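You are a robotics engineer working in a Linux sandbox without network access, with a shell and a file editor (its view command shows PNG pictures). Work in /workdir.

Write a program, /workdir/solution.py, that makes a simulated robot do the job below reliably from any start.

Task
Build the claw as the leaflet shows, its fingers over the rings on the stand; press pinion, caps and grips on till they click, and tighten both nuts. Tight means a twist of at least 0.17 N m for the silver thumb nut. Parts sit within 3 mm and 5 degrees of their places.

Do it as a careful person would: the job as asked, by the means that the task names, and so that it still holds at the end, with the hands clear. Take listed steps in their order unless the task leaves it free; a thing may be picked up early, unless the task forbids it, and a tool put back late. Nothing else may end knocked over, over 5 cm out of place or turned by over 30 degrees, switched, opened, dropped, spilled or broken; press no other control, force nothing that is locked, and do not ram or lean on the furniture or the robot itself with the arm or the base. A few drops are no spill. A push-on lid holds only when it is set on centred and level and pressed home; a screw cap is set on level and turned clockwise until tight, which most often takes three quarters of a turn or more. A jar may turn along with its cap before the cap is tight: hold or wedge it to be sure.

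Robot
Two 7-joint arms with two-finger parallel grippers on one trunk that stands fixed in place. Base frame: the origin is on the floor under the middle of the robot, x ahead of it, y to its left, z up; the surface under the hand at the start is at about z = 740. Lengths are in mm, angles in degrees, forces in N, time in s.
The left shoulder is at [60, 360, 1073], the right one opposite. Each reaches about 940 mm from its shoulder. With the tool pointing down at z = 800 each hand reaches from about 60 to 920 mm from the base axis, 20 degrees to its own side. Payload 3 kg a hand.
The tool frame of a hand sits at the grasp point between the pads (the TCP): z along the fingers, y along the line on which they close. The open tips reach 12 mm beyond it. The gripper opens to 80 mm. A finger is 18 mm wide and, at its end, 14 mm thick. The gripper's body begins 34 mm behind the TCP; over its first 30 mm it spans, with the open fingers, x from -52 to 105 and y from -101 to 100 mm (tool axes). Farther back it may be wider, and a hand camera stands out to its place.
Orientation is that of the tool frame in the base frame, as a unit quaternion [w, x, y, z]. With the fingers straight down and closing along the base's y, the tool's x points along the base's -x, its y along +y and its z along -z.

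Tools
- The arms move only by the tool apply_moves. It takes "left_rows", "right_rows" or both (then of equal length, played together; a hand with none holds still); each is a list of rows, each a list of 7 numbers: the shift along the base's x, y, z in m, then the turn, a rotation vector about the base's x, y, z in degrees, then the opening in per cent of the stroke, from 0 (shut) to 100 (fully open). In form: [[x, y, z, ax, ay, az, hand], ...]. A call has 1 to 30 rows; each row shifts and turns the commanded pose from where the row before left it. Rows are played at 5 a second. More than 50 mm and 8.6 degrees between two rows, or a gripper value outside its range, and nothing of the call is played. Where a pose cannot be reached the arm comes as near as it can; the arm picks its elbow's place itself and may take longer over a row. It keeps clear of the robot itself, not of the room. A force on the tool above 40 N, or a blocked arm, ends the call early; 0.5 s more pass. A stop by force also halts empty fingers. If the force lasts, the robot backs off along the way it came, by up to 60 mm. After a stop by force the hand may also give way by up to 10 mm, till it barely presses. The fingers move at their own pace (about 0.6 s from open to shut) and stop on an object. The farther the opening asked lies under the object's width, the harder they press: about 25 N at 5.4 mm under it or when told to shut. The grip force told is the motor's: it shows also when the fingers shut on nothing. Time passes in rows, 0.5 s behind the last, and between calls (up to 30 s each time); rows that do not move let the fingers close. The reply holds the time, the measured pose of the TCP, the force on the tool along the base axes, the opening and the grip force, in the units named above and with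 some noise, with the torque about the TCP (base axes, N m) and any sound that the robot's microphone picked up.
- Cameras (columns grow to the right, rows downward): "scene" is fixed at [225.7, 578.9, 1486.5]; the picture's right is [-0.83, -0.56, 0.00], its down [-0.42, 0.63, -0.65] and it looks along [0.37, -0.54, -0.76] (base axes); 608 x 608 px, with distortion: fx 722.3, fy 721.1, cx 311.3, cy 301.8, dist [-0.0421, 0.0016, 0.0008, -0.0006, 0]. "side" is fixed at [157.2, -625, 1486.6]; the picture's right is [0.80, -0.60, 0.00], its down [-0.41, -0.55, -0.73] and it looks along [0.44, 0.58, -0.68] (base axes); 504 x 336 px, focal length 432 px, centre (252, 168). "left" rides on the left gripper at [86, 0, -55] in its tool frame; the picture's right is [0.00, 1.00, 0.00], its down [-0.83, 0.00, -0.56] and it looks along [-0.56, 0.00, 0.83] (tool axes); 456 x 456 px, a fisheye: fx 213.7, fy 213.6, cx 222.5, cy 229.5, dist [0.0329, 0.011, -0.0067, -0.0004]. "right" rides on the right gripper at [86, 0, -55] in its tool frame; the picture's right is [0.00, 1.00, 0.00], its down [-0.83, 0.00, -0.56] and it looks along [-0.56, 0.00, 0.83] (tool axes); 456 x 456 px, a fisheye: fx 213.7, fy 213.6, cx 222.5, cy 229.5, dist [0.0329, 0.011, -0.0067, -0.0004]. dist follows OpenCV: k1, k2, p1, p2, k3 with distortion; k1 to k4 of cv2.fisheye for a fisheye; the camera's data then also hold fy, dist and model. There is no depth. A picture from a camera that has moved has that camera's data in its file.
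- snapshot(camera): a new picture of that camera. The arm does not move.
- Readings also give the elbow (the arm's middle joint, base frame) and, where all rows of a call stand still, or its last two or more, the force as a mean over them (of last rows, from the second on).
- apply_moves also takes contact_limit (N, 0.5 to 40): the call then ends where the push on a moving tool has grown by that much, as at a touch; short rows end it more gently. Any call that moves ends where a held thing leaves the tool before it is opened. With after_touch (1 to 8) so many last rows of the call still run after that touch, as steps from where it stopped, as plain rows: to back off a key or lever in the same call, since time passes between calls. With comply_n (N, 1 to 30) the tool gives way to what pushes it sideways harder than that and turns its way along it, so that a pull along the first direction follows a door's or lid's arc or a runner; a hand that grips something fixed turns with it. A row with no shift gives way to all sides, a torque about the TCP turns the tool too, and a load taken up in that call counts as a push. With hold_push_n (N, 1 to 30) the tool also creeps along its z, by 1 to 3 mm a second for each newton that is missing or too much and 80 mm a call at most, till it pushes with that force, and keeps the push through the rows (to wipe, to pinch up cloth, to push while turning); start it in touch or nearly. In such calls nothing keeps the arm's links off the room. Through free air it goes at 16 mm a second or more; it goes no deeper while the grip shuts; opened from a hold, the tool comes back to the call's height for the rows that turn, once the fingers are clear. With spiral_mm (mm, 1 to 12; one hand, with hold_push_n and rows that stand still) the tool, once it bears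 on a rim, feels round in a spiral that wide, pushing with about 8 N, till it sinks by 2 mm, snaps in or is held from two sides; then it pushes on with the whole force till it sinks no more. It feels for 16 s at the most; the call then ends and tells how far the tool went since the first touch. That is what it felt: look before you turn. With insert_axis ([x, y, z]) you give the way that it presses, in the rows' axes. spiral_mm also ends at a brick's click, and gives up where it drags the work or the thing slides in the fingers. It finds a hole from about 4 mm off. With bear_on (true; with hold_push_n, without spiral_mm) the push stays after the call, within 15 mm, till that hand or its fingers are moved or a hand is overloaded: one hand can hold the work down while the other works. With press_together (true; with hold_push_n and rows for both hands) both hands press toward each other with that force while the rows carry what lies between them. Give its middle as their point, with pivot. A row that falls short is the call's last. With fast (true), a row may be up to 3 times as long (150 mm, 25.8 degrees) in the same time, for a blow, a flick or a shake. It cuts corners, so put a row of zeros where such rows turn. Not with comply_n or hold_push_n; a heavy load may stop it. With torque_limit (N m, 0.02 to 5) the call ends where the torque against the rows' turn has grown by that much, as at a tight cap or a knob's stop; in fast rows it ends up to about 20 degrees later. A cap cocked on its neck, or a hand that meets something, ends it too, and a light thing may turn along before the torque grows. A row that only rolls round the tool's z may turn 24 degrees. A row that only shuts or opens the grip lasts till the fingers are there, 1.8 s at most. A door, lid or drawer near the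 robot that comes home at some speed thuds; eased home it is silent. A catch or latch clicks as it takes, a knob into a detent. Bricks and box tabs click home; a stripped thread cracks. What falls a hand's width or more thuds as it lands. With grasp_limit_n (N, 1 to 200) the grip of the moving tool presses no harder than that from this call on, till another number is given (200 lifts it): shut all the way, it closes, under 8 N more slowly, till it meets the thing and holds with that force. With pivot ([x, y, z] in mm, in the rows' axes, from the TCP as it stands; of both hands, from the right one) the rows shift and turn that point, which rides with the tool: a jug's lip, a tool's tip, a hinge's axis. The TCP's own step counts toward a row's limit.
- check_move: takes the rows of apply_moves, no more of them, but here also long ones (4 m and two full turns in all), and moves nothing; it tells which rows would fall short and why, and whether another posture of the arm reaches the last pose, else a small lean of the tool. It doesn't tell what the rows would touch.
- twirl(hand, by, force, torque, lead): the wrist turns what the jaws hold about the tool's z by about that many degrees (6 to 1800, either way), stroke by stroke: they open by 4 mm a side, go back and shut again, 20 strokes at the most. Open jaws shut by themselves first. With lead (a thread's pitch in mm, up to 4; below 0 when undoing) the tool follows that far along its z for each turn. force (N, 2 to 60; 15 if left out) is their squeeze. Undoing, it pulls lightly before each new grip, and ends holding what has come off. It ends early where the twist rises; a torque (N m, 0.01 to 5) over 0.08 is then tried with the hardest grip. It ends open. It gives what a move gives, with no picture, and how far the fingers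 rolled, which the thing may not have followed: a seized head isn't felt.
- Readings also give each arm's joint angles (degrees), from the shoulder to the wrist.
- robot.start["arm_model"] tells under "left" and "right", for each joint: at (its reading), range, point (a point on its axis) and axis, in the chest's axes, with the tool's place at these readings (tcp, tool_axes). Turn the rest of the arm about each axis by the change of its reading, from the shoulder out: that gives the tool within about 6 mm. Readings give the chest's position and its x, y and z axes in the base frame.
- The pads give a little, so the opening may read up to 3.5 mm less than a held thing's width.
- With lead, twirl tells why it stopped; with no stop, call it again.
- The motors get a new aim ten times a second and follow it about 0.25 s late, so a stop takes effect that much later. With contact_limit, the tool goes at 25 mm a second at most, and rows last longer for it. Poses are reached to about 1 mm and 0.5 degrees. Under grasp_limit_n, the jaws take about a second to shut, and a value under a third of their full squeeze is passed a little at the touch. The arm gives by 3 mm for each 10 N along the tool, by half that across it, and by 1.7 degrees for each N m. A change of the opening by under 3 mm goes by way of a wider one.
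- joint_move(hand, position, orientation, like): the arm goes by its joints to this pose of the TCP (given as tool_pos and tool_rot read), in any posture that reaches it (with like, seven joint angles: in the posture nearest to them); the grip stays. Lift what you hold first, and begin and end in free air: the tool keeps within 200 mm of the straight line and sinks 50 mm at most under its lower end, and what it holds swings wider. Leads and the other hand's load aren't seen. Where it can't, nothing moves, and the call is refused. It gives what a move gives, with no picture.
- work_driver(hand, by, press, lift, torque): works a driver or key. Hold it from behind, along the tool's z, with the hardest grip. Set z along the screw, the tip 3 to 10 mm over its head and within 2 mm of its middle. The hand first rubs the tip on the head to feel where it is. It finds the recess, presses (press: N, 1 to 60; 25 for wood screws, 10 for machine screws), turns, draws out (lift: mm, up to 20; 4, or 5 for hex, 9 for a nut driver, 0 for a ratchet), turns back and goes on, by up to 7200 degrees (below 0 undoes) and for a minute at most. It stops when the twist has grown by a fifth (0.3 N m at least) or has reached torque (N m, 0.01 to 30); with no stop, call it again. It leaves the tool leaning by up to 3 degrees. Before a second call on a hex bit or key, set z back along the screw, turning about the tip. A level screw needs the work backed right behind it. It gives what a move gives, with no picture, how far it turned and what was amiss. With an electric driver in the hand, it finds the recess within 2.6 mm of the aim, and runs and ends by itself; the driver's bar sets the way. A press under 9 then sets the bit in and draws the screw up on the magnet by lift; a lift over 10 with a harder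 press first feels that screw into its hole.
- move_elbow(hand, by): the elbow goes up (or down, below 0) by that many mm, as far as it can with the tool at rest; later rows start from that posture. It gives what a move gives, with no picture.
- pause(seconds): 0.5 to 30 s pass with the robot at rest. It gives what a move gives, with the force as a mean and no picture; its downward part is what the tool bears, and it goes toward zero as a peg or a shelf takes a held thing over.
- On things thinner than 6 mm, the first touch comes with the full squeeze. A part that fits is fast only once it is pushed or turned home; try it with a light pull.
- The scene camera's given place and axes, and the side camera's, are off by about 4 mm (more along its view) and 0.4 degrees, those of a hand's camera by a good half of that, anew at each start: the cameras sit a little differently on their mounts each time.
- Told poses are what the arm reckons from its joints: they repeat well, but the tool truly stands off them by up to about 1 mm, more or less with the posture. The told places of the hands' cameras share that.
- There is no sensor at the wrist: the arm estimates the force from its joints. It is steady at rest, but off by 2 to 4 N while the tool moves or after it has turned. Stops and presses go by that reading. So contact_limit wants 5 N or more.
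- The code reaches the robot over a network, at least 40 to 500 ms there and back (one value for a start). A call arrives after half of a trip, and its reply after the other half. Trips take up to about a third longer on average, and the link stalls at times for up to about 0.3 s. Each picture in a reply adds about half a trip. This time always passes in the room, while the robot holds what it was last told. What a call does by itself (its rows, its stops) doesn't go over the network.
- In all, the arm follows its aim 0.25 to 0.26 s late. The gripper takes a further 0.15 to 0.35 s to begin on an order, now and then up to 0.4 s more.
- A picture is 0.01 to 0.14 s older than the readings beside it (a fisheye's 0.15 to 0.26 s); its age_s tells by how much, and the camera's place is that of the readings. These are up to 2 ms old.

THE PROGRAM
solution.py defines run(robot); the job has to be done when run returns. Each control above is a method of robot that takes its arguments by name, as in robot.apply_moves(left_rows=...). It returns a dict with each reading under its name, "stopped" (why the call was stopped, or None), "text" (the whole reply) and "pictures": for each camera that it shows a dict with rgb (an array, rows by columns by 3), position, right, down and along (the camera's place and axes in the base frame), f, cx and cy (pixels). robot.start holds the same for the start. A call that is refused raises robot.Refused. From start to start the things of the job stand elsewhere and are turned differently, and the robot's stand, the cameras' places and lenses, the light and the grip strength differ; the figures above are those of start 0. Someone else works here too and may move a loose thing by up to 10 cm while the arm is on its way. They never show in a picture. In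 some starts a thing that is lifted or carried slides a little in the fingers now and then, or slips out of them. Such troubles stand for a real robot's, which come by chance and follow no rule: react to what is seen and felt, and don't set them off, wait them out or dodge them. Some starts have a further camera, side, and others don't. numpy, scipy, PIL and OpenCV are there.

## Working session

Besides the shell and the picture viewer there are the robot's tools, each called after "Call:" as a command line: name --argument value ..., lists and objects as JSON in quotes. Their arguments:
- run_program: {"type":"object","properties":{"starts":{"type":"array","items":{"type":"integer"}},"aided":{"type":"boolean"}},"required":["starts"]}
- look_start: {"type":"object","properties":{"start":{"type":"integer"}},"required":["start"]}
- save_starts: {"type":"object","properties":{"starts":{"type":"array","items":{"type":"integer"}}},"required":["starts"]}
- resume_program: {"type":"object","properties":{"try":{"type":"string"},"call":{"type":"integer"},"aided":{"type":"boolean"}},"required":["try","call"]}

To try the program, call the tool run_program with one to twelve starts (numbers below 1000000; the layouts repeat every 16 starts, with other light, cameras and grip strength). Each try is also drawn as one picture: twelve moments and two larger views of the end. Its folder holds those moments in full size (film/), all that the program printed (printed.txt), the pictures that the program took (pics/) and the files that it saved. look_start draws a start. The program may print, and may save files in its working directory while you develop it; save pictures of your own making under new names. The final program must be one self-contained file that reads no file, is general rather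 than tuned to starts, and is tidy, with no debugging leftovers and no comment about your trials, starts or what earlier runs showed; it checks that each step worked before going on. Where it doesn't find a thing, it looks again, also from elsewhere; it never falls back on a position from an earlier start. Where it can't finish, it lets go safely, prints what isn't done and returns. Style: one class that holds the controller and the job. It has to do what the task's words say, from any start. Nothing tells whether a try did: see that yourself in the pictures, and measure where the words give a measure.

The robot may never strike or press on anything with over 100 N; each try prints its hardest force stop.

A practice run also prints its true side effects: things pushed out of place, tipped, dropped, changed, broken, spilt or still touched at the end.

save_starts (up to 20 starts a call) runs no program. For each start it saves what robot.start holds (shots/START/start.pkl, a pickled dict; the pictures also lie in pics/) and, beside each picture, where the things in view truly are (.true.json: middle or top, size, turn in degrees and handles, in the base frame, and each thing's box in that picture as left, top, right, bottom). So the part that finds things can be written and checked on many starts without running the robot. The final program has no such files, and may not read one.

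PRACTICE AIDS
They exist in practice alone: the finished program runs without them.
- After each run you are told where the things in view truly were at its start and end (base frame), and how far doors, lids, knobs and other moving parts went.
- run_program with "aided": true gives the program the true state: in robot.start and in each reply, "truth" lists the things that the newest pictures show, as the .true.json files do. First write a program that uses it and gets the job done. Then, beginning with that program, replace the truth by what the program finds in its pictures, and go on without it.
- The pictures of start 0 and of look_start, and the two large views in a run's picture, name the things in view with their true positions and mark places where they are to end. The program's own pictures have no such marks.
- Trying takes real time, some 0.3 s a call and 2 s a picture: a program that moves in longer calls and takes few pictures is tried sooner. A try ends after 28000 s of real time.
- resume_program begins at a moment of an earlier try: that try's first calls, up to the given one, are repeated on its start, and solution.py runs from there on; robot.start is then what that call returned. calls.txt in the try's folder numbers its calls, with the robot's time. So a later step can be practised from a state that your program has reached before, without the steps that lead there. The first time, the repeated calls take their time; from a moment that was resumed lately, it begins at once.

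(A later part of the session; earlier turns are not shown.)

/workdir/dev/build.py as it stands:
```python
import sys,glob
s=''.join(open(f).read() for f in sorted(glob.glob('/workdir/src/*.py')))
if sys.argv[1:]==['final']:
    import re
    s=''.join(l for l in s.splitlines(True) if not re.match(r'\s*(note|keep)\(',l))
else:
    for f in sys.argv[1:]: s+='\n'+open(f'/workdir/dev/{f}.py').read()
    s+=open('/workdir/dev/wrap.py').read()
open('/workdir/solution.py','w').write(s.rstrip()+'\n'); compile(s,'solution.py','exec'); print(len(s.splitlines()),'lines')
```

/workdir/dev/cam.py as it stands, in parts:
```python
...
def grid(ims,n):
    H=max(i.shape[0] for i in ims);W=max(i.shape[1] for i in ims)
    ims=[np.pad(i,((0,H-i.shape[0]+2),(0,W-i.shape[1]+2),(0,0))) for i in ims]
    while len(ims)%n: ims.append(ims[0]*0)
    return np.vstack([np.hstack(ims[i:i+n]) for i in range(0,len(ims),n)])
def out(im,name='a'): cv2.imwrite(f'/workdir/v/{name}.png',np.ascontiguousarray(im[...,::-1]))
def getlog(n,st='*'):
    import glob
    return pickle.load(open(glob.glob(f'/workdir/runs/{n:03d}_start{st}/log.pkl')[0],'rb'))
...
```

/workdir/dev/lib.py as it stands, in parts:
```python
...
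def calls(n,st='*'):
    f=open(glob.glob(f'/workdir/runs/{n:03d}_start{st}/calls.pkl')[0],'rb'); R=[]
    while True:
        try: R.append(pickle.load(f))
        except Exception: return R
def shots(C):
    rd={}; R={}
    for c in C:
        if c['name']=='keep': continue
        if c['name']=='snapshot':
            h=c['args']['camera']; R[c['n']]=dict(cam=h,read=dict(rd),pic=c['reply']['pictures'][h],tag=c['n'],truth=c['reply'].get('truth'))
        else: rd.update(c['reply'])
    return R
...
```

```bash
cd /workdir; cat runs/008*/log.txt | cut -c1-700
```

```text
[12 21s] left [-1.4  -0.17  3.7   0.12  0.08 -0.03]
[24 43s] right [-3.2   0.26 -1.68  0.18  0.31 -0.02]
[26 50s] ===== servo right 0 0 0
[30 58s] seen [-1.37  0.2   0.14 -0.   -0.    0.15] 0.67
[36 67s] at grasp [ 0.01  0.46 -0.46  0.09  0.07 -0.08] [ 0.3 -0.1  0.8]
[37 69s] shut 19.2 31.3 [0.5 0.  0.8]
[39 71s] in hand [ 0.08 -0.1  -0.18 -0.16 -0.29  0.21] 0.64 w 19.2
[41 77s] in hand [-0.36 -0.07 -0.04 -0.13  0.07  0.57] 0.58
[41 77s] stand [ 0.78  0.01 -0.57  0.    0.    0.23] 0.65
[43 79s] over [ 0.04 -0.1  19.05 -0.04 -0.   -0.3 ] F [0. 0. 0.] w 19.2 False {}
[44 82s] touch [ 0.68  0.45 16.35 -0.04 -0.   -0.3 ] F [-3.9  4.3  0.3] w 19.2 True {'stopped in row 5 (right hand)': "the force on the tool changed by as much as was asked; the commanded pose now lies on the row's line, as far along as the tool got"}
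[46 83s] open [ 0.68  0.45 16.35 -0.04 -0.   -0.3 ] F [-4.2  4.2  0.4] w 23.2 False {'left_mean force': [0.5, 0.55, 0.28], 'right_mean force': [-0.01, 0.53, 0.11]}
[48 86s] placed [ 1.14 -0.67 -0.36 -0.    0.   -1.29] 0.33
[48 86s] ===== arm left 0 0 0
[53 96s] seen [-0.92  0.46 -0.01 -0.    0.    0.24] 0.65
[55 100s] at grasp [-0.4   0.38  0.89  0.35 -0.31  0.16] [ 0.3 -0.1  0.6]
[56 102s] shut 12.2 31.0 [ 0.4 -0.1  0.5]
[58 104s] in hand [-0.65 -0.15 -0.17 -0.1   0.36  0.14] 0.48 w 12.2
[60 109s] in hand [-0.66 -0.07 -0.19 -0.07  0.59  0.03] 0.64
[60 109s] stand [-0.48  0.5   0.29 -0.    0.    0.14] 0.68
[62 112s] over [ 0.08  0.05 11.63 -0.24  0.12  0.08] F [0. 0. 0.] w 12.2 False {}
[63 114s] touch [-0.56 -0.05  1.16 -0.09  0.18  0.08] F [ 1.7 -0.4  0.4] w 12.2 True {'stopped in row 8 (left hand)': "the force on the tool changed by as much as was asked; the commanded pose now lies on the row's line, as far along as the tool got"}
[65 117s] open [-0.5  -0.02  1.21  0.05 -0.11  0.08] F [ 1.5 -0.6 -1.2] w 18.2 False {'left_mean force': [0.54, -0.62, -0.33], 'right_mean force': [-0.41, -0.15, -0.35]}
[67 119s] placed [-0.39 -0.8   1.45 -0.    0.   -0.11] 0.7
[67 119s] ===== arm left 0 0 0
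[72 131s] seen [-0.99 -0.35  0.04  0.    0.   -0.  ] 0.66
[77 139s] at grasp [-0.42  0.08  0.44  0.44 -0.12 -0.35] [0.2 1.2 0.3]
[78 141s] shut 12.2 30.9 [0.3 1.4 0.1]
[80 143s] in hand [-0.51 -0.29 -0.18 -0.08  0.33  0.99] 0.64 w 12.2
[82 150s] in hand [-0.6  -0.23 -0.17 -0.14  0.39  0.52] 0.52
[82 150s] stand [ 0.4  -0.71 -0.26 -0.   -0.   -0.03] 0.65
[84 153s] over [ 0.03  0.1  12.28  0.    0.31 -0.01] F [0. 0. 0.] w 12.2 False {}
[85 155s] touch [-0.72  0.06 10.18  0.02  0.67 -0.02] F [ 0.5 -0.1  0.3] w 12.2 True {'stopped in row 4 (left hand)': "the force on the tool changed by as much as was asked; the commanded pose now lies on the row's line, as far along as the tool got"}
[87 158s] open [ 0.35  0.65  9.78  0.18  0.12 -0.01] F [ 0.5 -0.6  0.3] w 18.2 False {'left_mean force': [-0.51, -0.02, -0.11], 'right_mean force': [0.88, -0.26, 0.46]}
[89 160s] placed [-0.42  1.5   0.7  -0.   -0.   -0.05] 0.18
[89 160s] ===== pinion right 24 0 324
[94 171s] seen [ 0.   -0.07 -0.25 -0.   -0.   12.56] 0.24
[96 175s] at grasp [ 0.27 -0.23 -0.55  0.08  0.08 -0.06] [ 0.2  0.1 -1.2]
[97 177s] shut 0.0 23.0 [ 0.3 -0.4 -1.4]
[99 179s] in hand [ 0.16 -0.25  0.    0.01  0.01 -0.01] 0.03 w 0.0
[101 184s] in hand [ 1.62  0.44  0.01  0.01  0.03 -1.67] 0.17
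[101 184s] stand [ 0.14  0.28 -0.98  0.    0.   -0.  ] 0.6
[103 186s] over [-0.06  0.    9.29  0.28 -0.03 -0.33] F [0. 0. 0.] w 0.0 False {}
[104 189s] touch [-0.37  0.32  8.19 -0.25 -0.25  0.24] F [ 2.1 -5.8  1.3] w 0.0 True {'stopped in row 4 (right hand)': "the force on the tool changed by as much as was asked; the commanded pose now lies on the row's line, as far along as the tool got"}
[106 191s] press [-0.37  0.32  7.99 -0.25 -0.25  0.24] F [ 0.8 -5.8  5.3] w 0.0 False {'left_mean force': [0.3, -1.19, -1.86], 'right_mean force': [-1.3, -0.95, 4.04]}
[107 192s] press [-0.41  0.42  7.89 -0.25 -0.25  0.24] F [-1.1 -6.7  9.6] w 0.0 False {'left_mean force': [0.4, -1.18, -1.75], 'right_mean force': [-3.08, -1.89, 8.22]}
[108 194s] press [-0.29  0.4   7.79 -0.15 -0.21  0.24] F [-1.7 -5.6 12.9] w 0.0 False {'left_mean force': [0.41, -1.29, -1.87], 'right_mean force': [-3.79, -0.79, 11.76]}
[109 196s] press [-0.29  0.4   7.69 -0.15 -0.21  0.24] F [-3.2 -6.5 16.8] w 0.0 False {'left_mean force': [0.47, -1.3, -1.73], 'right_mean force': [-5.19, -1.79, 15.71]}
[110 197s] press [-0.23  0.52  7.69 -0.15 -0.21  0.24] F [-4.8 -7.5 21. ] w 0.0 False {'left_mean force': [0.54, -1.2, -1.81], 'right_mean force': [-6.87, -2.74, 19.83]}
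[111 199s] press [-0.29  0.66  7.59 -0.04 -0.17  0.36] F [-6.6 -8.7 24.8] w 0.0 False {'left_mean force': [0.52, -1.17, -1.79], 'right_mean force': [-8.59, -3.91, 23.54]}
[112 200s] press [-0.32  0.76  7.49 -0.04 -0.17  0.36] F [-8.3 -9.6 29. ] w 0.0 False {'left_mean force': [0.43, -1.3, -1.75], 'right_mean force': [-9.99, -4.72, 27.33]}
[114 202s] ease [-0.27  0.51  7.89 -0.19 -0.1   0.24] F [-1.5 -5.6 11.7] w 0.0 False {'left_mean force': [0.1, -1.03, -1.62], 'right_mean force': [-3.41, -0.87, 10.4]}
[115 205s] open [-0.24  0.26  8.39 -0.25 -0.25  0.24] F [ 1.6 -5.6  1.5] w 18.8 False {'left_mean force': [-0.05, -0.67, -1.7], 'right_mean force': [-0.11, -0.57, 0.2]}
[117 207s] placed [-1.08 -0.64 -0.32 -0.    0.   -0.56] 0.11
[117 207s] ===== link left 0 0 0
[122 217s] seen [ 0.07  0.58 -1.48 -0.    0.   -0.36] 0.73
[129 229s] at grasp [-0.18 -0.51 -0.48 -0.17 -0.32  0.09] [ 0.5 -2.   2.1]
[130 231s] shut 12.2 31.4 [ 0.2 -0.9  2.8]
[132 233s] in hand [ 0.56  0.01 -0.11 -0.01  0.2  -0.2 ] 0.74 w 12.2
[134 238s] in hand [ 0.12  0.09 -0.02  0.11  0.13 -0.28] 0.64
[134 238s] stand [ 0.27 -0.28  1.17 -0.    0.    0.01] 0.62
[141 247s] over [-0.89  0.14 12.86 -0.11 -0.02 -0.38] F [0. 0. 0.] w 12.2 False {}
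[142 250s] touch [ 0.49 -0.02 -0.17 -0.08  0.09  0.09] F [-2.6  1.6  2.5] w 12.2 True {'stopped in row 9 (left hand)': "the force on the tool changed by as much as was asked; the commanded pose now lies on the row's line, as far along as the tool got"}
[144 252s] ease [ 0.42  0.04 -0.17 -0.08  0.09  0.09] F [-2.5  1.6  2.7] w 12.2 False {'left_mean force': [-0.97, 0.85, 1.2], 'right_mean force': [-0.33, 0.36, -1.15]}
[145 254s] open [ 0.56  0.05 -0.17 -0.08  0.09  0.09] F [-2.3  1.4  2.2] w 18.2 False {'left_mean force': [-0.84, 0.72, 0.82], 'right_mean force': [-0.15, 0.19, -1.04]}
[147 256s] placed [ 0.03 -0.27 -0.21  0.    0.    0.18] 0.71
[147 256s] ===== link right 0 0 0
[152 268s] seen [ 0.13 -0.03 -1.17 -0.    0.   -0.05] 0.68
[158 278s] at grasp [ 0.36 -0.04 -0.07  0.07 -0.14 -0.14] [ 0.4  0.3 -0.3]
[159 280s] shut 12.2 31.5 [ 0.2 -0.1 -0.6]
[161 282s] in hand [ 0.26 -0.27 -0.16 -0.02  0.61  0.43] 0.72 w 12.2
[163 289s] in hand [ 0.01 -0.34 -0.09 -0.1   0.51  0.42] 0.71
[163 289s] stand [-0.5  -0.34 -0.37 -0.   -0.    0.17] 0.62
[167 294s] over [ 0.18  0.19 12.28  0.22 -0.23  0.17] F [0. 0. 0.] w 12.2 False {}
[168 297s] touch [-0.51  0.29  0.45  0.27  0.02  0.17] F [ 0.3 -9.6  1.7] w 12.2 True {'stopped in row 9 (right hand)': "the force on the tool changed by as much as was asked; the commanded pose now lies on the row's line, as far along as the tool got"}
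[170 300s] open [-0.43  0.34  0.45  0.27  0.02  0.17] F [ 0.3 -9.3  1.6] w 18.2 False {'left_mean force': [-0.46, 0.92, 0.84], 'right_mean force': [-1.05, -1.03, 0.57]}
[172 302s] placed [ 0.01  0.24 -0.45 -0.    0.   -0.1 ] 0.75
[172 302s] ===== spacer right 90 0 270
[176 309s] seen [-0.12 -0.63 -0.32  0.   -0.   -0.  ] 0.72
[183 321s] at grasp [-0.29 -0.49 -3.42  0.04 -0.11  0.06] [-0.4  0.1 -0.1]
[184 322s] shut 10.6 30.9 [-0.4  0.3 -0.1]
[186 324s] in hand [ 0.22 -0.13 -0.04 -0.02 -0.07  0.  ] 0.7 w 10.6
[188 329s] in hand [ 0.23 -0.24  0.    0.01 -0.06 -0.  ] 0.65
[188 329s] stand [-0.05  0.29  0.1  -0.    0.    0.03] 0.58
[195 338s] over [-0.58 -0.31 24.22 -0.1  -0.24  0.21] F [0. 0. 0.] w 10.6 False {}
[196 343s] touch [-0.13 -0.91  1.32  0.01 -0.25  0.21] F [ 0.8 -1.3  2.1] w 10.6 True {'stopped in row 15 (right hand)': "the force on the tool changed by as much as was asked; the commanded pose now lies on the row's line, as far along as the tool got"}
[198 345s] ease [-0.13 -0.91  1.32  0.01 -0.25  0.21] F [ 0.7 -1.2  2. ] w 10.6 False {'left_mean force': [-0.55, 1.12, -0.02], 'right_mean force': [-0.96, 0.66, 1.15]}
[199 346s] open [-0.12 -0.81  1.52  0.01 -0.25  0.21] F [ 0.7 -0.9  1.8] w 16.7 False {'left_mean force': [-0.7, 1.19, -0.03], 'right_mean force': [-0.92, 0.86, 0.92]}
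[201 348s] placed [-0.19 -0.34  0.46  0.    0.   -0.  ] 0.39
[201 348s] ===== spacer right 255 0 120
[205 355s] seen [ 0.39  0.41 -0.55 -0.    0.    0.  ] 0.76
[207 360s] at grasp [-0.1   0.1  -0.55 -0.17 -0.38  0.07] [ 0.1  0.5 -1. ]
[208 361s] shut 10.4 31.0 [ 0.2  0.4 -1.2]
[210 363s] in hand [-0.24  0.03 -0.05  0.04  0.   -0.  ] 0.72 w 10.4
[212 367s] in hand [-0.19 -0.01 -0.04 -0.01 -0.04 -0.  ] 0.72
[212 367s] stand [ 0.32 -0.1  -0.52 -0.   -0.    0.  ] 0.65
[219 377s] over [ 0.   -0.42 24.87  0.4   0.03  0.33] F [0. 0. 0.] w 10.4 False {}
[220 381s] touch [-0.19 -1.06  1.47  0.3   0.07  0.33] F [-1.8 -0.6  2.5] w 10.3 True {'stopped in row 14 (right hand)': "the force on the tool changed by as much as was asked; the commanded pose now lies on the row's line, as far along as the tool got"}
[222 383s] ease [-0.33 -1.09  1.47  0.3   0.07  0.33] F [-1.7 -0.6  2.3] w 10.3 False {'left_mean force': [-0.82, 0.43, 0.14], 'right_mean force': [-1.19, 0.4, 0.96]}
[223 385s] open [ 0.28 -0.75  1.67  0.15 -0.24 -0.14] F [ 0.  -0.1  2.7] w 17.3 False {'left_mean force': [-0.78, 0.57, 0.24], 'right_mean force': [-0.12, 0.99, 1.22]}
[225 387s] placed [-1.17 -1.66  0.08 -0.   -0.    0.  ] 0.47
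[225 387s] ===== cover right 0 0 0
[229 393s] seen [ 0.45  0.55 -2.01  0.    0.    0.2 ] 0.79
[236 405s] at grasp [-0.45 -0.45 -0.81 -0.46 -0.    0.31] [-0.6  0.8  0.1]
[237 406s] shut 45.2 30.5 [-0.5  1.1  0.3]
[239 409s] in hand [ 0.26 -0.12 -0.03  0.02  0.14 -0.36] 0.78 w 45.2
[241 413s] in hand [ 0.28 -0.07 -0.05 -0.01  0.11 -0.23] 0.64
[241 413s] stand [ 0.1  -0.74  0.27  0.   -0.    0.41] 0.61
[243 416s] over [ 0.07  0.11 13.72 -0.48 -0.12 -0.06] F [0. 0. 0.] w 45.2 False {}
[244 418s] touch [ 0.74 -0.26  6.32 -0.02 -0.14 -0.06] F [ 2.6  0.2 -1. ] w 45.2 True {'stopped in row 7 (right hand)': "the force on the tool changed by as much as was asked; the commanded pose now lies on the row's line, as far along as the tool got"}
[246 421s] open [-0.05 -0.09  6.62 -0.02 -0.14 -0.06] F [ 2.1 -0.6 -1. ] w 52.2 False {'left_mean force': [-0.12, 1.81, 0.7], 'right_mean force': [2.18, -0.26, -0.06]}
[248 423s] placed [ 1.06 -0.65  0.84 -0.    0.   -0.28] 0.66
[248 423s] ===== nut right 270 0 90
[252 429s] seen [ 0.17  0.48 -0.5   0.   -0.   -0.  ] 0.56
[257 437s] at grasp [ 0.07  0.13  0.4  -0.15  0.06 -0.29] [-0.3  0.7 -0.3]
[258 439s] shut 23.2 30.6 [-0.1  0.6  0. ]
[260 441s] in hand [0.02 0.04 0.01 0.09 0.03 0.  ] 0.4 w 23.2
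[262 445s] in hand [-0.04  0.17  0.01  0.02 -0.04  0.  ] 0.44
[262 445s] stand [ 0.28 -0.13 -0.22 -0.    0.   -0.16] 0.57
[264 448s] over [ 0.04  0.09  8.8  -0.04  0.11 -0.38] F [0. 0. 0.] w 23.2 False {}
[265 450s] touch [ 0.03 -0.01  6.   -0.04  0.11 -0.38] F [ 0.9 -1.  -2.4] w 23.2 True {'stopped in row 3 (right hand)': "the force on the tool changed by as much as was asked; the commanded pose now lies on the row's line, as far along as the tool got"}
[267 512s] STOPPED the grip shut on nothing
[267 512s] twirl [ 0.22 -0.11  4.6  -0.49 -0.05 79.65] F [ 3.7 -4.5 -4.5] w 0.6 True {'left_mean force': [-1.22, 1.98, 0.21], 'right_mean force': [2.59, -2.3, -2.01], 'fingers rolled': 640.0, 'strokes': 5}
[267 512s] time: 512.1
left_tool_pos: [499.6, 401.0, 1040.0]
left_tool_rot: [0.0, 0.0, 1.0, -0.001]
left_wrist_force: [-1.1, 2.0, 0.2]
left_mean force: [-1.22, 1.98, 0.21]
left_torque: [-0.12, -0.4, 0.05]
left_gripper_width: 18.2
left_gripper_force: 0.1
left_joint angles: [-12.0, -16.2, 6.4, 141.1, 2.3, 55.1, -7.1]
left_elbow: [52.9, 349.3, 1399.1]
right_tool_pos: [608.6, -10.1, 820.1]
right_tool_rot: [0.003, -0.674, 0.739, 0.001]
right_wrist_force: [2.5, -2.5, -2.1]
right_mean force: [2.59, -2.3, -2.01]
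right_torque: [0.1, 0.51, -0.04]
right_gripper_width: 0.6
right_gripper_force: 0.0
right_joint angles
[269 515s] STOPPED the jaws are shut, and hold nothing
[269 515s] twirl [ 0.22 -0.11  4.6  -0.49 -0.05 79.65] F [ 3.9 -4.3 -4.5] w 0.6 True {'left_mean force': [-1.19, 2.06, 0.14], 'right_mean force': [2.67, -2.29, -2.04]}
[269 515s] time: 515.0
left_tool_pos: [499.6, 401.0, 1040.0]
left_tool_rot: [0.0, 0.0, 1.0, -0.001]
left_wrist_force: [-1.2, 2.1, 0.2]
left_mean force: [-1.19, 2.06, 0.14]
left_torque: [-0.15, -0.42, 0.03]
left_gripper_width: 18.2
left_gripper_force: 0.0
left_joint angles: [-12.0, -16.2, 6.4, 141.1, 2.3, 55.1, -7.1]
left_elbow: [52.9, 349.3, 1399.1]
right_tool_pos: [608.6, -10.1, 820.1]
right_tool_rot: [0.003, -0.674, 0.739, 0.001]
right_wrist_force: [2.7, -2.3, -2.1]
right_mean force: [2.67, -2.29, -2.04]
right_torque: [0.08, 0.54, -0.01]
right_gripper_width: 0.6
right_gripper_force: 0.0
right_joint ang
[271 518s] STOPPED the jaws are shut, and hold nothing
[271 518s] twirl [ 0.22 -0.11  4.6  -0.49 -0.05 79.65] F [ 3.7 -4.1 -4.4] w 0.6 True {'left_mean force': [-1.19, 2.15, 0.43], 'right_mean force': [2.57, -2.18, -2.05]}
[271 518s] time: 517.8
left_tool_pos: [499.6, 401.0, 1040.0]
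left_tool_rot: [0.0, 0.0, 1.0, -0.001]
left_wrist_force: [-1.1, 2.2, 0.6]
left_mean force: [-1.19, 2.15, 0.43]
left_torque: [-0.2, -0.39, -0.02]
left_gripper_width: 18.2
left_gripper_force: 0.0
left_joint angles: [-12.0, -16.2, 6.4, 141.1, 2.3, 55.1, -7.1]
left_elbow: [52.9, 349.3, 1399.1]
right_tool_pos: [608.6, -10.1, 820.1]
right_tool_rot: [0.003, -0.674, 0.739, 0.001]
right_wrist_force: [2.5, -2.1, -2.0]
right_mean force: [2.57, -2.18, -2.05]
right_torque: [0.06, 0.5, -0.07]
right_gripper_width: 0.6
right_gripper_force: 0.1
right_joint angl
[273 520s] open [ 0.22 -0.11  4.7  -0.49 -0.05 79.65] F [ 3.5 -4.1 -4.2] w 29.6 False {'left_mean force': [-1.09, 1.98, 0.7], 'right_mean force': [2.36, -2.16, -1.85]}
[275 522s] placed [-0.23 -1.22 -0.13  0.    0.   -0.  ] 0.07
[275 522s] ===== left finger left 0 0 0
[280 532s] seen [-0.47  0.02  0.04  0.    0.    0.25] 0.69
[286 542s] at grasp [-0.27 -0.15 -2.76 -0.01  0.11  0.01] [ 0.3 -0.1  1.2]
[287 543s] shut 12.9 31.7 [-0.2  0.1  0.6]
[289 545s] in hand [ 0.21  0.1  -0.06  0.29  0.73 -0.05] 0.82 w 12.9
[291 549s] in hand [ 0.24  0.07 -0.11  0.03  0.73 -0.13] 0.68
[291 549s] stand [-0.93  0.55  1.03 -0.   -0.    0.23] 0.13
[295 555s] over [ 0.2   0.17 18.1  -0.14  0.41 -0.29] F [0. 0. 0.] w 12.9 False {}
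[296 558s] touch [ 0.3  -0.43 12.41 -0.19  0.07  0.28] F [-1.5 -1.5  1.7] w 12.9 True {'stopped in row 7 (left hand)': "the force on the tool changed by as much as was asked; the commanded pose now lies on the row's line, as far along as the tool got"}
[298 560s] open [-0.    0.23 12.33  0.25 -0.11  0.29] F [-2.  -1.9  1.2] w 19.0 False {'left_mean force': [-1.12, -0.08, 0.45], 'right_mean force': [1.5, 1.05, -0.94]}
[300 562s] placed [-0.34 -0.48  1.88 -0.   -0.    0.69] 0.23
[300 562s] ===== right finger left 0 0 0
[304 570s] seen [-0.36 -0.53 -0.92 -0.    0.    0.04] 0.71
[306 574s] at grasp [-0.8   0.09 -0.02  0.24  0.27  0.07] [-0.1 -0.4  0.2]
[307 576s] shut 13.1 31.6 [-0.3 -0.4  0.4]
[309 578s] in hand [ 0.38  0.04 -0.07 -0.06  0.27 -0.22] 0.82 w 13.1
[311 584s] in hand [ 0.21  0.19 -0.11 -0.28  0.35 -0.35] 0.74
[311 584s] stand [-0.08 -0.94  0.61 -0.   -0.    1.12] 0.14
[314 588s] over [-0.24 -0.12 17.5   0.01  0.02  0.12] F [0. 0. 0.] w 13.1 False {}
[315 590s] touch [ 0.12 -0.46 14.6   0.01  0.02  0.12] F [-1.8  3.5  0.8] w 13.1 True {'stopped in row 5 (left hand)': "the force on the tool changed by as much as was asked; the commanded pose now lies on the row's line, as far along as the tool got"}
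[317 593s] open [ 0.13 -0.36 14.7   0.01  0.02  0.12] F [-1.7  3.6  0.1] w 19.2 False {'left_mean force': [-1.11, 0.27, -0.12], 'right_mean force': [0.59, 1.35, -3.09]}
[319 595s] placed [-1.1   0.09  0.14 -0.    0.   -0.06] 0.08
[319 595s] ===== cap right 60 0 300
[324 607s] seen [-0.6  -0.23 -0.52  0.    0.   -0.  ] 0.57
[328 613s] STOPPED stopped in row 2 (right hand): the force on the tool passed its limit at 46 N (the readings are from after the stop); the commanded pose is now the measured one
[331 618s] at grasp [ -1.34  -3.72 -11.02   2.68  -0.71  -0.13] [0.1 0.4 1.7]
[332 619s] shut 0.0 24.2 [0.7 0.1 3.9]
[334 621s] in hand [-0.5  -0.02 -0.   -0.   -0.    0.  ] 0.05 w 0.0
[336 626s] in hand [ 0.3   0.69  0.   -0.    0.01 -0.  ] 0.07
[336 626s] stand [ 0.58  0.1   0.15  0.   -0.    0.24] 0.09
[339 630s] over [ 0.08 -0.01  9.88  0.01 -0.04 -0.06] F [0. 0. 0.] w 0.0 False {}
[340 633s] touch [-0.25 -0.13 -2.92  0.01 -0.04 -0.06] F [ 2.1 -1.5 -1.6] w 0.0 False {'left_mean force': [-0.62, 0.15, -1.15], 'right_mean force': [0.05, 1.01, -0.38], 'stops so far': '1, the hardest at 46 N'}
[342 636s] press [-0.11 -0.11 -4.22  0.01 -0.04 -0.06] F [ 1.8 -2.4 -0.9] w 0.0 False {'left_mean force': [-0.55, 0.29, -1.21], 'right_mean force': [-0.02, 0.18, 0.22], 'stops so far': '1, the hardest at 46 N'}
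[343 637s] press [-0.09 -0.25 -6.62  0.01 -0.04 -0.06] F [ 2.3 -2.6 -0.6] w 0.0 False {'left_mean force': [-0.47, 0.28, -1.06], 'right_mean force': [-0.04, 0.02, 0.39], 'stops so far': '1, the hardest at 46 N'}
[344 639s] press [-0.19 -0.05 -8.82  0.01 -0.04 -0.06] F [ 1.5 -2.8 -1.4] w 0.0 False {'left_mean force': [-0.44, 0.29, -0.73], 'right_mean force': [-0.54, -0.17, -0.15], 'stops so far': '1, the hardest at 46 N'}
[345 640s] press [ -0.28   0.01 -10.22   0.01  -0.04  -0.06] F [ 2.2 -2.1 -1.3] w 0.0 False {'left_mean force': [-0.45, 0.29, -0.58], 'right_mean force': [-0.02, 0.43, -0.37], 'stops so far': '1, the hardest at 46 N'}
[346 642s] press [ -0.29  -0.35 -12.32   0.01  -0.04  -0.06] F [ 1.8 -2.3 -1.3] w 0.0 False {'left_mean force': [-0.44, 0.35, -0.67], 'right_mean force': [-0.37, 0.33, -0.07], 'stops so far': '1, the hardest at 46 N'}
[347 644s] press [ -0.15  -0.33 -14.52   0.01  -0.04  -0.06] F [ 2.1 -2.3 -1.5] w 0.0 False {'left_mean force': [-0.46, 0.4, -0.56], 'right_mean force': [-0.15, 0.34, -0.3], 'stops so far': '1, the hardest at 46 N'}
[348 645s] press [ -0.22   0.09 -16.72   0.01  -0.04  -0.06] F [ 2.6 -3.3 -0.4] w 0.0 False {'left_mean force': [-0.39, 0.28, -0.56], 'right_mean force': [0.63, -0.69, 0.88], 'stops so far': '1, the hardest at 46 N'}
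[350 648s] open [ -0.08   0.11 -16.52   0.01  -0.04  -0.06] F [ 3.  -3.6 -0.4] w 17.9 False {'left_mean force': [-0.52, 0.25, -0.59], 'right_mean force': [0.91, -1.28, 0.74], 'stops so far': '1, the hardest at 46 N'}
[352 650s] placed [ 0.19 -0.16  0.11 -0.   -0.    0.  ] 0.11
[352 650s] ===== cap right 0 0 0
[356 656s] seen [-0.84  0.   -0.43 -0.   -0.   -0.  ] 0.48
[360 663s] at grasp [-0.03 -0.02 -0.03  0.06 -0.1   0.02] [-0.1 -1.3  0.8]
[361 665s] shut 12.2 31.1 [ 0.  -1.2  1. ]
[363 667s] in hand [-0.51 -0.49 -0.03  0.02  0.   -0.  ] 0.36 w 12.2
[365 671s] in hand [-0.21 -0.47 -0.04 -0.    0.02 -0.  ] 0.47
[365 671s] stand [ 1.96 -0.48 -0.36  0.    0.    0.54] 0.18
[372 681s] over [ 0.47  0.45  9.41 -0.3   0.02 -0.26] F [0. 0. 0.] w 12.2 False {}
[373 684s] touch [ 0.73  0.27  6.4  -0.09 -0.33 -0.25] F [-0.5 -1.5  3.1] w 12.2 True {'stops so far': '1, the hardest at 46 N', 'stopped in row 6 (right hand)': "the force on the tool changed by as much as was asked; the commanded pose now lies on the row's line, as far along as the tool got"}
[375 686s] press [ 0.68  0.33  6.4   0.15 -0.12  0.2 ] F [-0.3 -1.4  5.3] w 12.2 False {'left_mean force': [-0.59, 1.67, -0.23], 'right_mean force': [-0.2, 0.27, 3.16], 'stops so far': '1, the hardest at 46 N'}
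[376 687s] press [ 0.71  0.36  6.4   0.26 -0.24  0.2 ] F [-0.2 -1.9  8.3] w 12.2 False {'left_mean force': [-0.45, 1.58, -0.73], 'right_mean force': [-0.27, -0.15, 6.02], 'stops so far': '1, the hardest at 46 N'}
[377 689s] press [ 0.92  0.43  6.4   0.26 -0.24  0.2 ] F [-2.  -2.3 11.2] w 12.2 False {'left_mean force': [-0.67, 1.51, -0.78], 'right_mean force': [-2.13, -0.76, 9.0], 'stops so far': '1, the hardest at 46 N'}
[378 691s] press [ 1.15  0.44  6.4   0.37 -0.36  0.2 ] F [-2.2 -2.9 14.6] w 12.2 False {'left_mean force': [-0.77, 1.44, -0.63], 'right_mean force': [-2.43, -1.29, 12.51], 'stops so far': '1, the hardest at 46 N'}
[379 692s] press [ 1.43  0.84  6.6   0.47 -0.48  0.2 ] F [-4.1 -3.2 18.6] w 12.2 False {'left_mean force': [-0.39, 1.33, -0.72], 'right_mean force': [-3.94, -1.55, 16.34], 'stops so far': '1, the hardest at 46 N'}
[380 694s] press [ 2.01  1.5   6.7   0.59 -0.49  0.43] F [-5.2 -3.8 21.7] w 12.2 False {'left_mean force': [-0.33, 1.26, -0.64], 'right_mean force': [-5.16, -2.16, 19.42], 'stops so far': '1, the hardest at 46 N'}
[381 695s] press [ 1.93  1.24  6.6   0.69 -0.72  0.32] F [-4.1 -3.4 24.2] w 12.2 False {'left_mean force': [-0.32, 1.01, -0.82], 'right_mean force': [-4.19, -1.72, 21.72], 'stops so far': '1, the hardest at 46 N'}
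[383 697s] ease [ 1.15  0.64  6.3   0.37 -0.25  0.32] F [-1.6 -2.9 13.7] w 12.2 False {'left_mean force': [-0.41, 1.11, -0.82], 'right_mean force': [-1.98, -0.7, 11.86], 'stops so far': '1, the hardest at 46 N'}
[384 700s] open [ 1.14  0.54  6.4   0.37 -0.25  0.2 ] F [ 0.4 -1.5  2.9] w 18.2 False {'left_mean force': [-0.64, 1.09, -1.04], 'right_mean force': [0.53, 0.2, 0.95], 'stops so far': '1, the hardest at 46 N'}
[386 702s] placed [ 1.23  1.42  0.12 -0.    0.   -0.  ] 0.24
[386 702s] ===== grip right 60 10 300
[390 708s] seen [ 0.05  0.48 -1.17  0.   -0.   -0.  ] 0.73
[392 712s] at grasp [ 0.5   0.52 -0.26 -0.09 -0.22  0.13] [ 0.5  0.1 -0.6]
[393 714s] shut 16.0 30.7 [ 0.5  0.4 -0.3]
[395 716s] in hand [ 0.7   1.26 -0.06  0.01 -0.01 -0.  ] 0.61 w 16.0
[397 720s] in hand [ 0.55  1.19 -0.06 -0.01 -0.04  0.  ] 0.58
[397 720s] stand [ 0.42 -0.81 -1.09  0.    0.    0.66] 0.11
[404 730s] over [ 0.35  0.25 16.82 -0.09  0.34 -0.02] F [0. 0. 0.] w 16.0 False {}
[405 734s] touch [-0.61 -0.39 -3.37  0.13  0.06 -0.04] F [ 1.8 -0.6  2.6] w 16.0 False {'left_mean force': [-0.31, 0.62, -0.02], 'right_mean force': [1.0, 0.22, 0.55], 'stops so far': '1, the hardest at 46 N'}
[407 736s] press [-0.39 -0.43 -4.87  0.13  0.06 -0.04] F [ 0.6 -0.9  2.4] w 16.0 False {'left_mean force': [-0.35, 0.75, 0.1], 'right_mean force': [-0.07, 0.16, 0.2], 'stops so far': '1, the hardest at 46 N'}
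[408 737s] press [-0.65 -0.61 -7.07  0.13  0.06 -0.04] F [ 0.7 -0.6  2. ] w 16.0 False {'left_mean force': [-0.64, 0.86, -0.02], 'right_mean force': [-0.24, 0.47, -0.22], 'stops so far': '1, the hardest at 46 N'}
[409 739s] press [-0.25 -0.41 -8.07  0.13  0.06 -0.04] F [ 0.  -1.8  5. ] w 16.0 False {'left_mean force': [-0.71, 0.94, -0.19], 'right_mean force': [-0.95, -0.68, 2.75], 'stops so far': '1, the hardest at 46 N'}
[410 741s] press [-0.27 -0.44 -8.06  0.32 -0.07 -0.04] F [ 1.7 -1.7  6.5] w 16.0 False {'left_mean force': [-0.62, 0.85, -0.27], 'right_mean force': [0.69, -0.45, 4.4], 'stops so far': '1, the hardest at 46 N'}
[411 742s] press [-0.31 -0.32 -8.17  0.22 -0.01 -0.04] F [-2.5 -3.3 10.1] w 16.0 False {'left_mean force': [-0.69, 0.63, -0.3], 'right_mean force': [-3.5, -2.06, 7.9], 'stops so far': '1, the hardest at 46 N'}
[412 744s] press [-0.3  -0.25 -8.16  0.48 -0.04 -0.03] F [-0.4 -1.3 11.8] w 16.0 False {'left_mean force': [-0.75, 0.51, -0.34], 'right_mean force': [-1.27, -0.24, 9.94], 'stops so far': '1, the hardest at 46 N'}
[413 746s] press [-0.24 -0.17 -8.16  0.48 -0.04 -0.03] F [-1.7 -2.2 15.3] w 16.0 False {'left_mean force': [-0.79, 0.5, -0.48], 'right_mean force': [-2.64, -1.09, 13.12], 'stops so far': '1, the hardest at 46 N'}
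[415 748s] ease [-0.26 -0.03 -8.16  0.48 -0.04 -0.03] F [ 1.  -0.7  9.3] w 16.0 False {'left_mean force': [-0.8, 0.4, -0.28], 'right_mean force': [0.34, 0.66, 7.07], 'stops so far': '1, the hardest at 46 N'}
[416 750s] open [-0.24 -0.17 -8.16  0.48 -0.04 -0.03] F [ 0.7 -0.8  1.8] w 21.9 False {'left_mean force': [-1.07, 0.49, -0.32], 'right_mean force': [-0.29, 0.3, -0.05], 'stops so far': '1, the hardest at 46 N'}
[418 752s] placed [-0.52 -0.34  0.95 -0.    0.   -0.  ] 0.27
[419 756s] cpu 16.18
```

```bash
cd /workdir
cd dev; cat > q.py <<'E'
from lib import *
C=calls(8); P=shots(C)
print(list(P))
out(grid([P[n]['pic']['rgb'][130:420,80:370] for n in (48,67,89,147,248,264,266,268) if n in P]+[P[n]['pic']['rgb'][130:420,80:370] for n in (275,291,300,418)],4))
aim=None
for c in C:
    if c['name']=='apply_moves' and (176<=c['n']<=183 or 134<=c['n']<=143 or 280<=c['n']<=286):
        k=[k for k in c['args'] if k.endswith('rows')][0]; h=k[:-5]; R=np.array(c['args'][k]); print(c['n'],c['reply']['time'],len(R),R[:,:3].sum(0)*1000,R[:,3:6].sum(0),c['reply'][h+'_tool_pos'],c['reply'][h+'_wrist_force'])
    if c['n']==267 and c['name']=='twirl': print(c['reply']['text'][600:])
E
python q.py
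```

```text
[4, 6, 8, 10, 12, 16, 18, 20, 22, 24, 28, 30, 39, 41, 43, 45, 48, 51, 53, 58, 60, 62, 64, 67, 70, 72, 80, 82, 84, 86, 89, 92, 94, 99, 101, 103, 105, 113, 117, 120, 122, 132, 134, 141, 143, 147, 150, 152, 161, 163, 167, 169, 172, 174, 176, 186, 188, 195, 197, 201, 203, 205, 210, 212, 219, 221, 225, 227, 229, 239, 241, 243, 245, 248, 250, 252, 260, 262, 264, 266, 268, 270, 272, 275, 278, 280, 289, 291, 295, 297, 300, 302, 304, 309, 311, 314, 316, 319, 322, 324, 334, 336, 339, 341, 349, 352, 354, 356, 363, 365, 372, 374, 382, 386, 388, 390, 395, 397, 404, 406, 414, 418]
135 240.1 6 [  0.44   0.63 -18.97] [ 0.45 -0.26 -0.2 ] [711.3, 31.8, 812.6] [0.8, -0.1, -0.5]
136 241.6 3 [-0.46  0.03 -0.07] [ 0.04 -0.17  0.38] [710.4, 32.2, 812.5] [1.1, -0.1, -1.3]
137 243.0 3 [ 0.44 -0.37  0.03] [-0.03  0.05 -0.09] [711.3, 32.1, 812.2] [0.9, 0.1, -1.2]
138 244.4 3 [-0.46 -0.27  0.33] [-0.03  0.05 -0.09] [710.1, 31.2, 812.4] [1.3, 0.2, -1.8]
139 245.8 3 [0.74 0.63 0.13] [-0.03  0.05 -0.09] [711.5, 32.1, 812.3] [0.7, -0.5, -1.6]
140 247.2 3 [-0.66 -0.27  0.23] [-0.03  0.05 -0.09] [710.2, 31.2, 813.4] [1.5, -0.7, -1.5]
142 250.3 10 [  0.64   0.63 -15.87] [0.07 0.09 0.38] [711.2, 32.2, 800.3] [-1.1, 0.9, 1.0]
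177 311.7 6 [ -0.54  -0.53 -25.32] [ 0.25 -0.02  0.06] [633.6, -348.7, 762.2] [1.8, -4.2, 1.6]
178 313.1 3 [-0.14  0.37 -0.52] [-0.15  0.07  0.06] [633.6, -348.7, 762.2] [1.3, -4.6, 1.8]
179 314.6 3 [-0.14  0.37 -0.52] [-0.25  0.02  0.06] [633.8, -347.6, 761.1] [1.7, -4.5, 1.2]
180 316.0 3 [-0.34 -0.73  0.58] [ 0.15 -0.07 -0.56] [632.8, -348.5, 761.3] [0.9, -4.6, 0.5]
181 317.4 3 [0.66 0.17 0.38] [ 0.15 -0.07  0.06] [633.7, -348.5, 762.5] [1.0, -4.5, 0.3]
182 318.8 3 [-0.24  0.17 -0.82] [ 0.15 -0.07  0.06] [633.9, -347.8, 761.4] [1.1, -5.0, 0.9]
183 320.6 4 [-0.44 -0.53 -4.72] [-0.25  0.02  0.06] [634.0, -348.5, 760.1] [-0.4, 0.1, -0.1]
: [18.0, 38.6, 15.5, 103.6, -14.8, 39.6, -42.9]
right_elbow: [299.9, -259.0, 1271.2]
chest position: [-0.0, 0.0, 1073.0]
chest axes: [[1.0, 0.0, 0.0], [0.0, 1.0, 0.0], [0.0, 0.0, 1.0]]
fingers rolled: 640.0
strokes: 5
stopped: the grip shut on nothing
281 534.5 6 [  0.12  -0.18 -25.56] [-0.36  0.21  0.36] [747.3, 301.8, 761.6] [-0.6, 1.5, 1.6]
282 536.0 3 [-0.48  0.02  0.74] [ 0.23  0.01 -0.22] [746.3, 302.0, 762.8] [-1.0, 1.0, 0.6]
283 537.4 3 [ 0.52 -0.18 -0.46] [ 0.23  0.01 -0.22] [747.3, 301.7, 762.4] [-0.8, 1.3, 0.5]
284 538.8 3 [-0.48  0.12 -0.06] [-0.24  0.1   0.24] [746.5, 301.6, 761.6] [-0.5, 0.9, 1.3]
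285 540.2 3 [0.32 0.22 0.74] [ 0.02 -0.34 -0.1 ] [746.7, 301.9, 762.0] [-0.6, -0.1, 1.2]
286 541.6 4 [ 0.12 -0.08 -4.66] [0.1  0.24 0.01] [747.1, 301.7, 760.1] [0.3, -0.1, 1.2]
```

View /workdir/v/a.png

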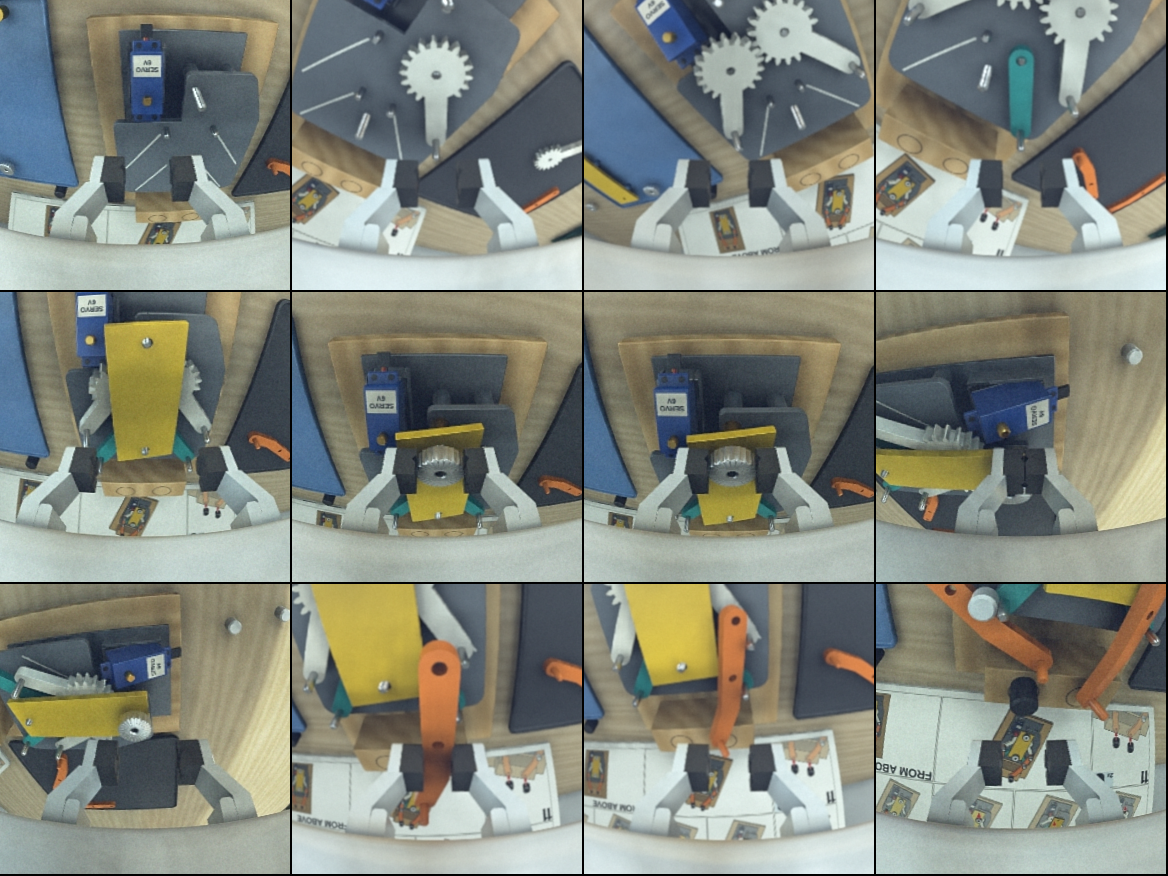

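```bash
cd /workdir
cd dev; cat > q.py <<'E'
from lib import *
L=getlog(6,2)
out(grid([l['pic']['rgb'][:350] for l in L[:12:1]][0::2][:3]+[l['pic']['rgb'][:350] for l in L][1::2][3:],3))
E
python q.py
```

```text
(no output)
```

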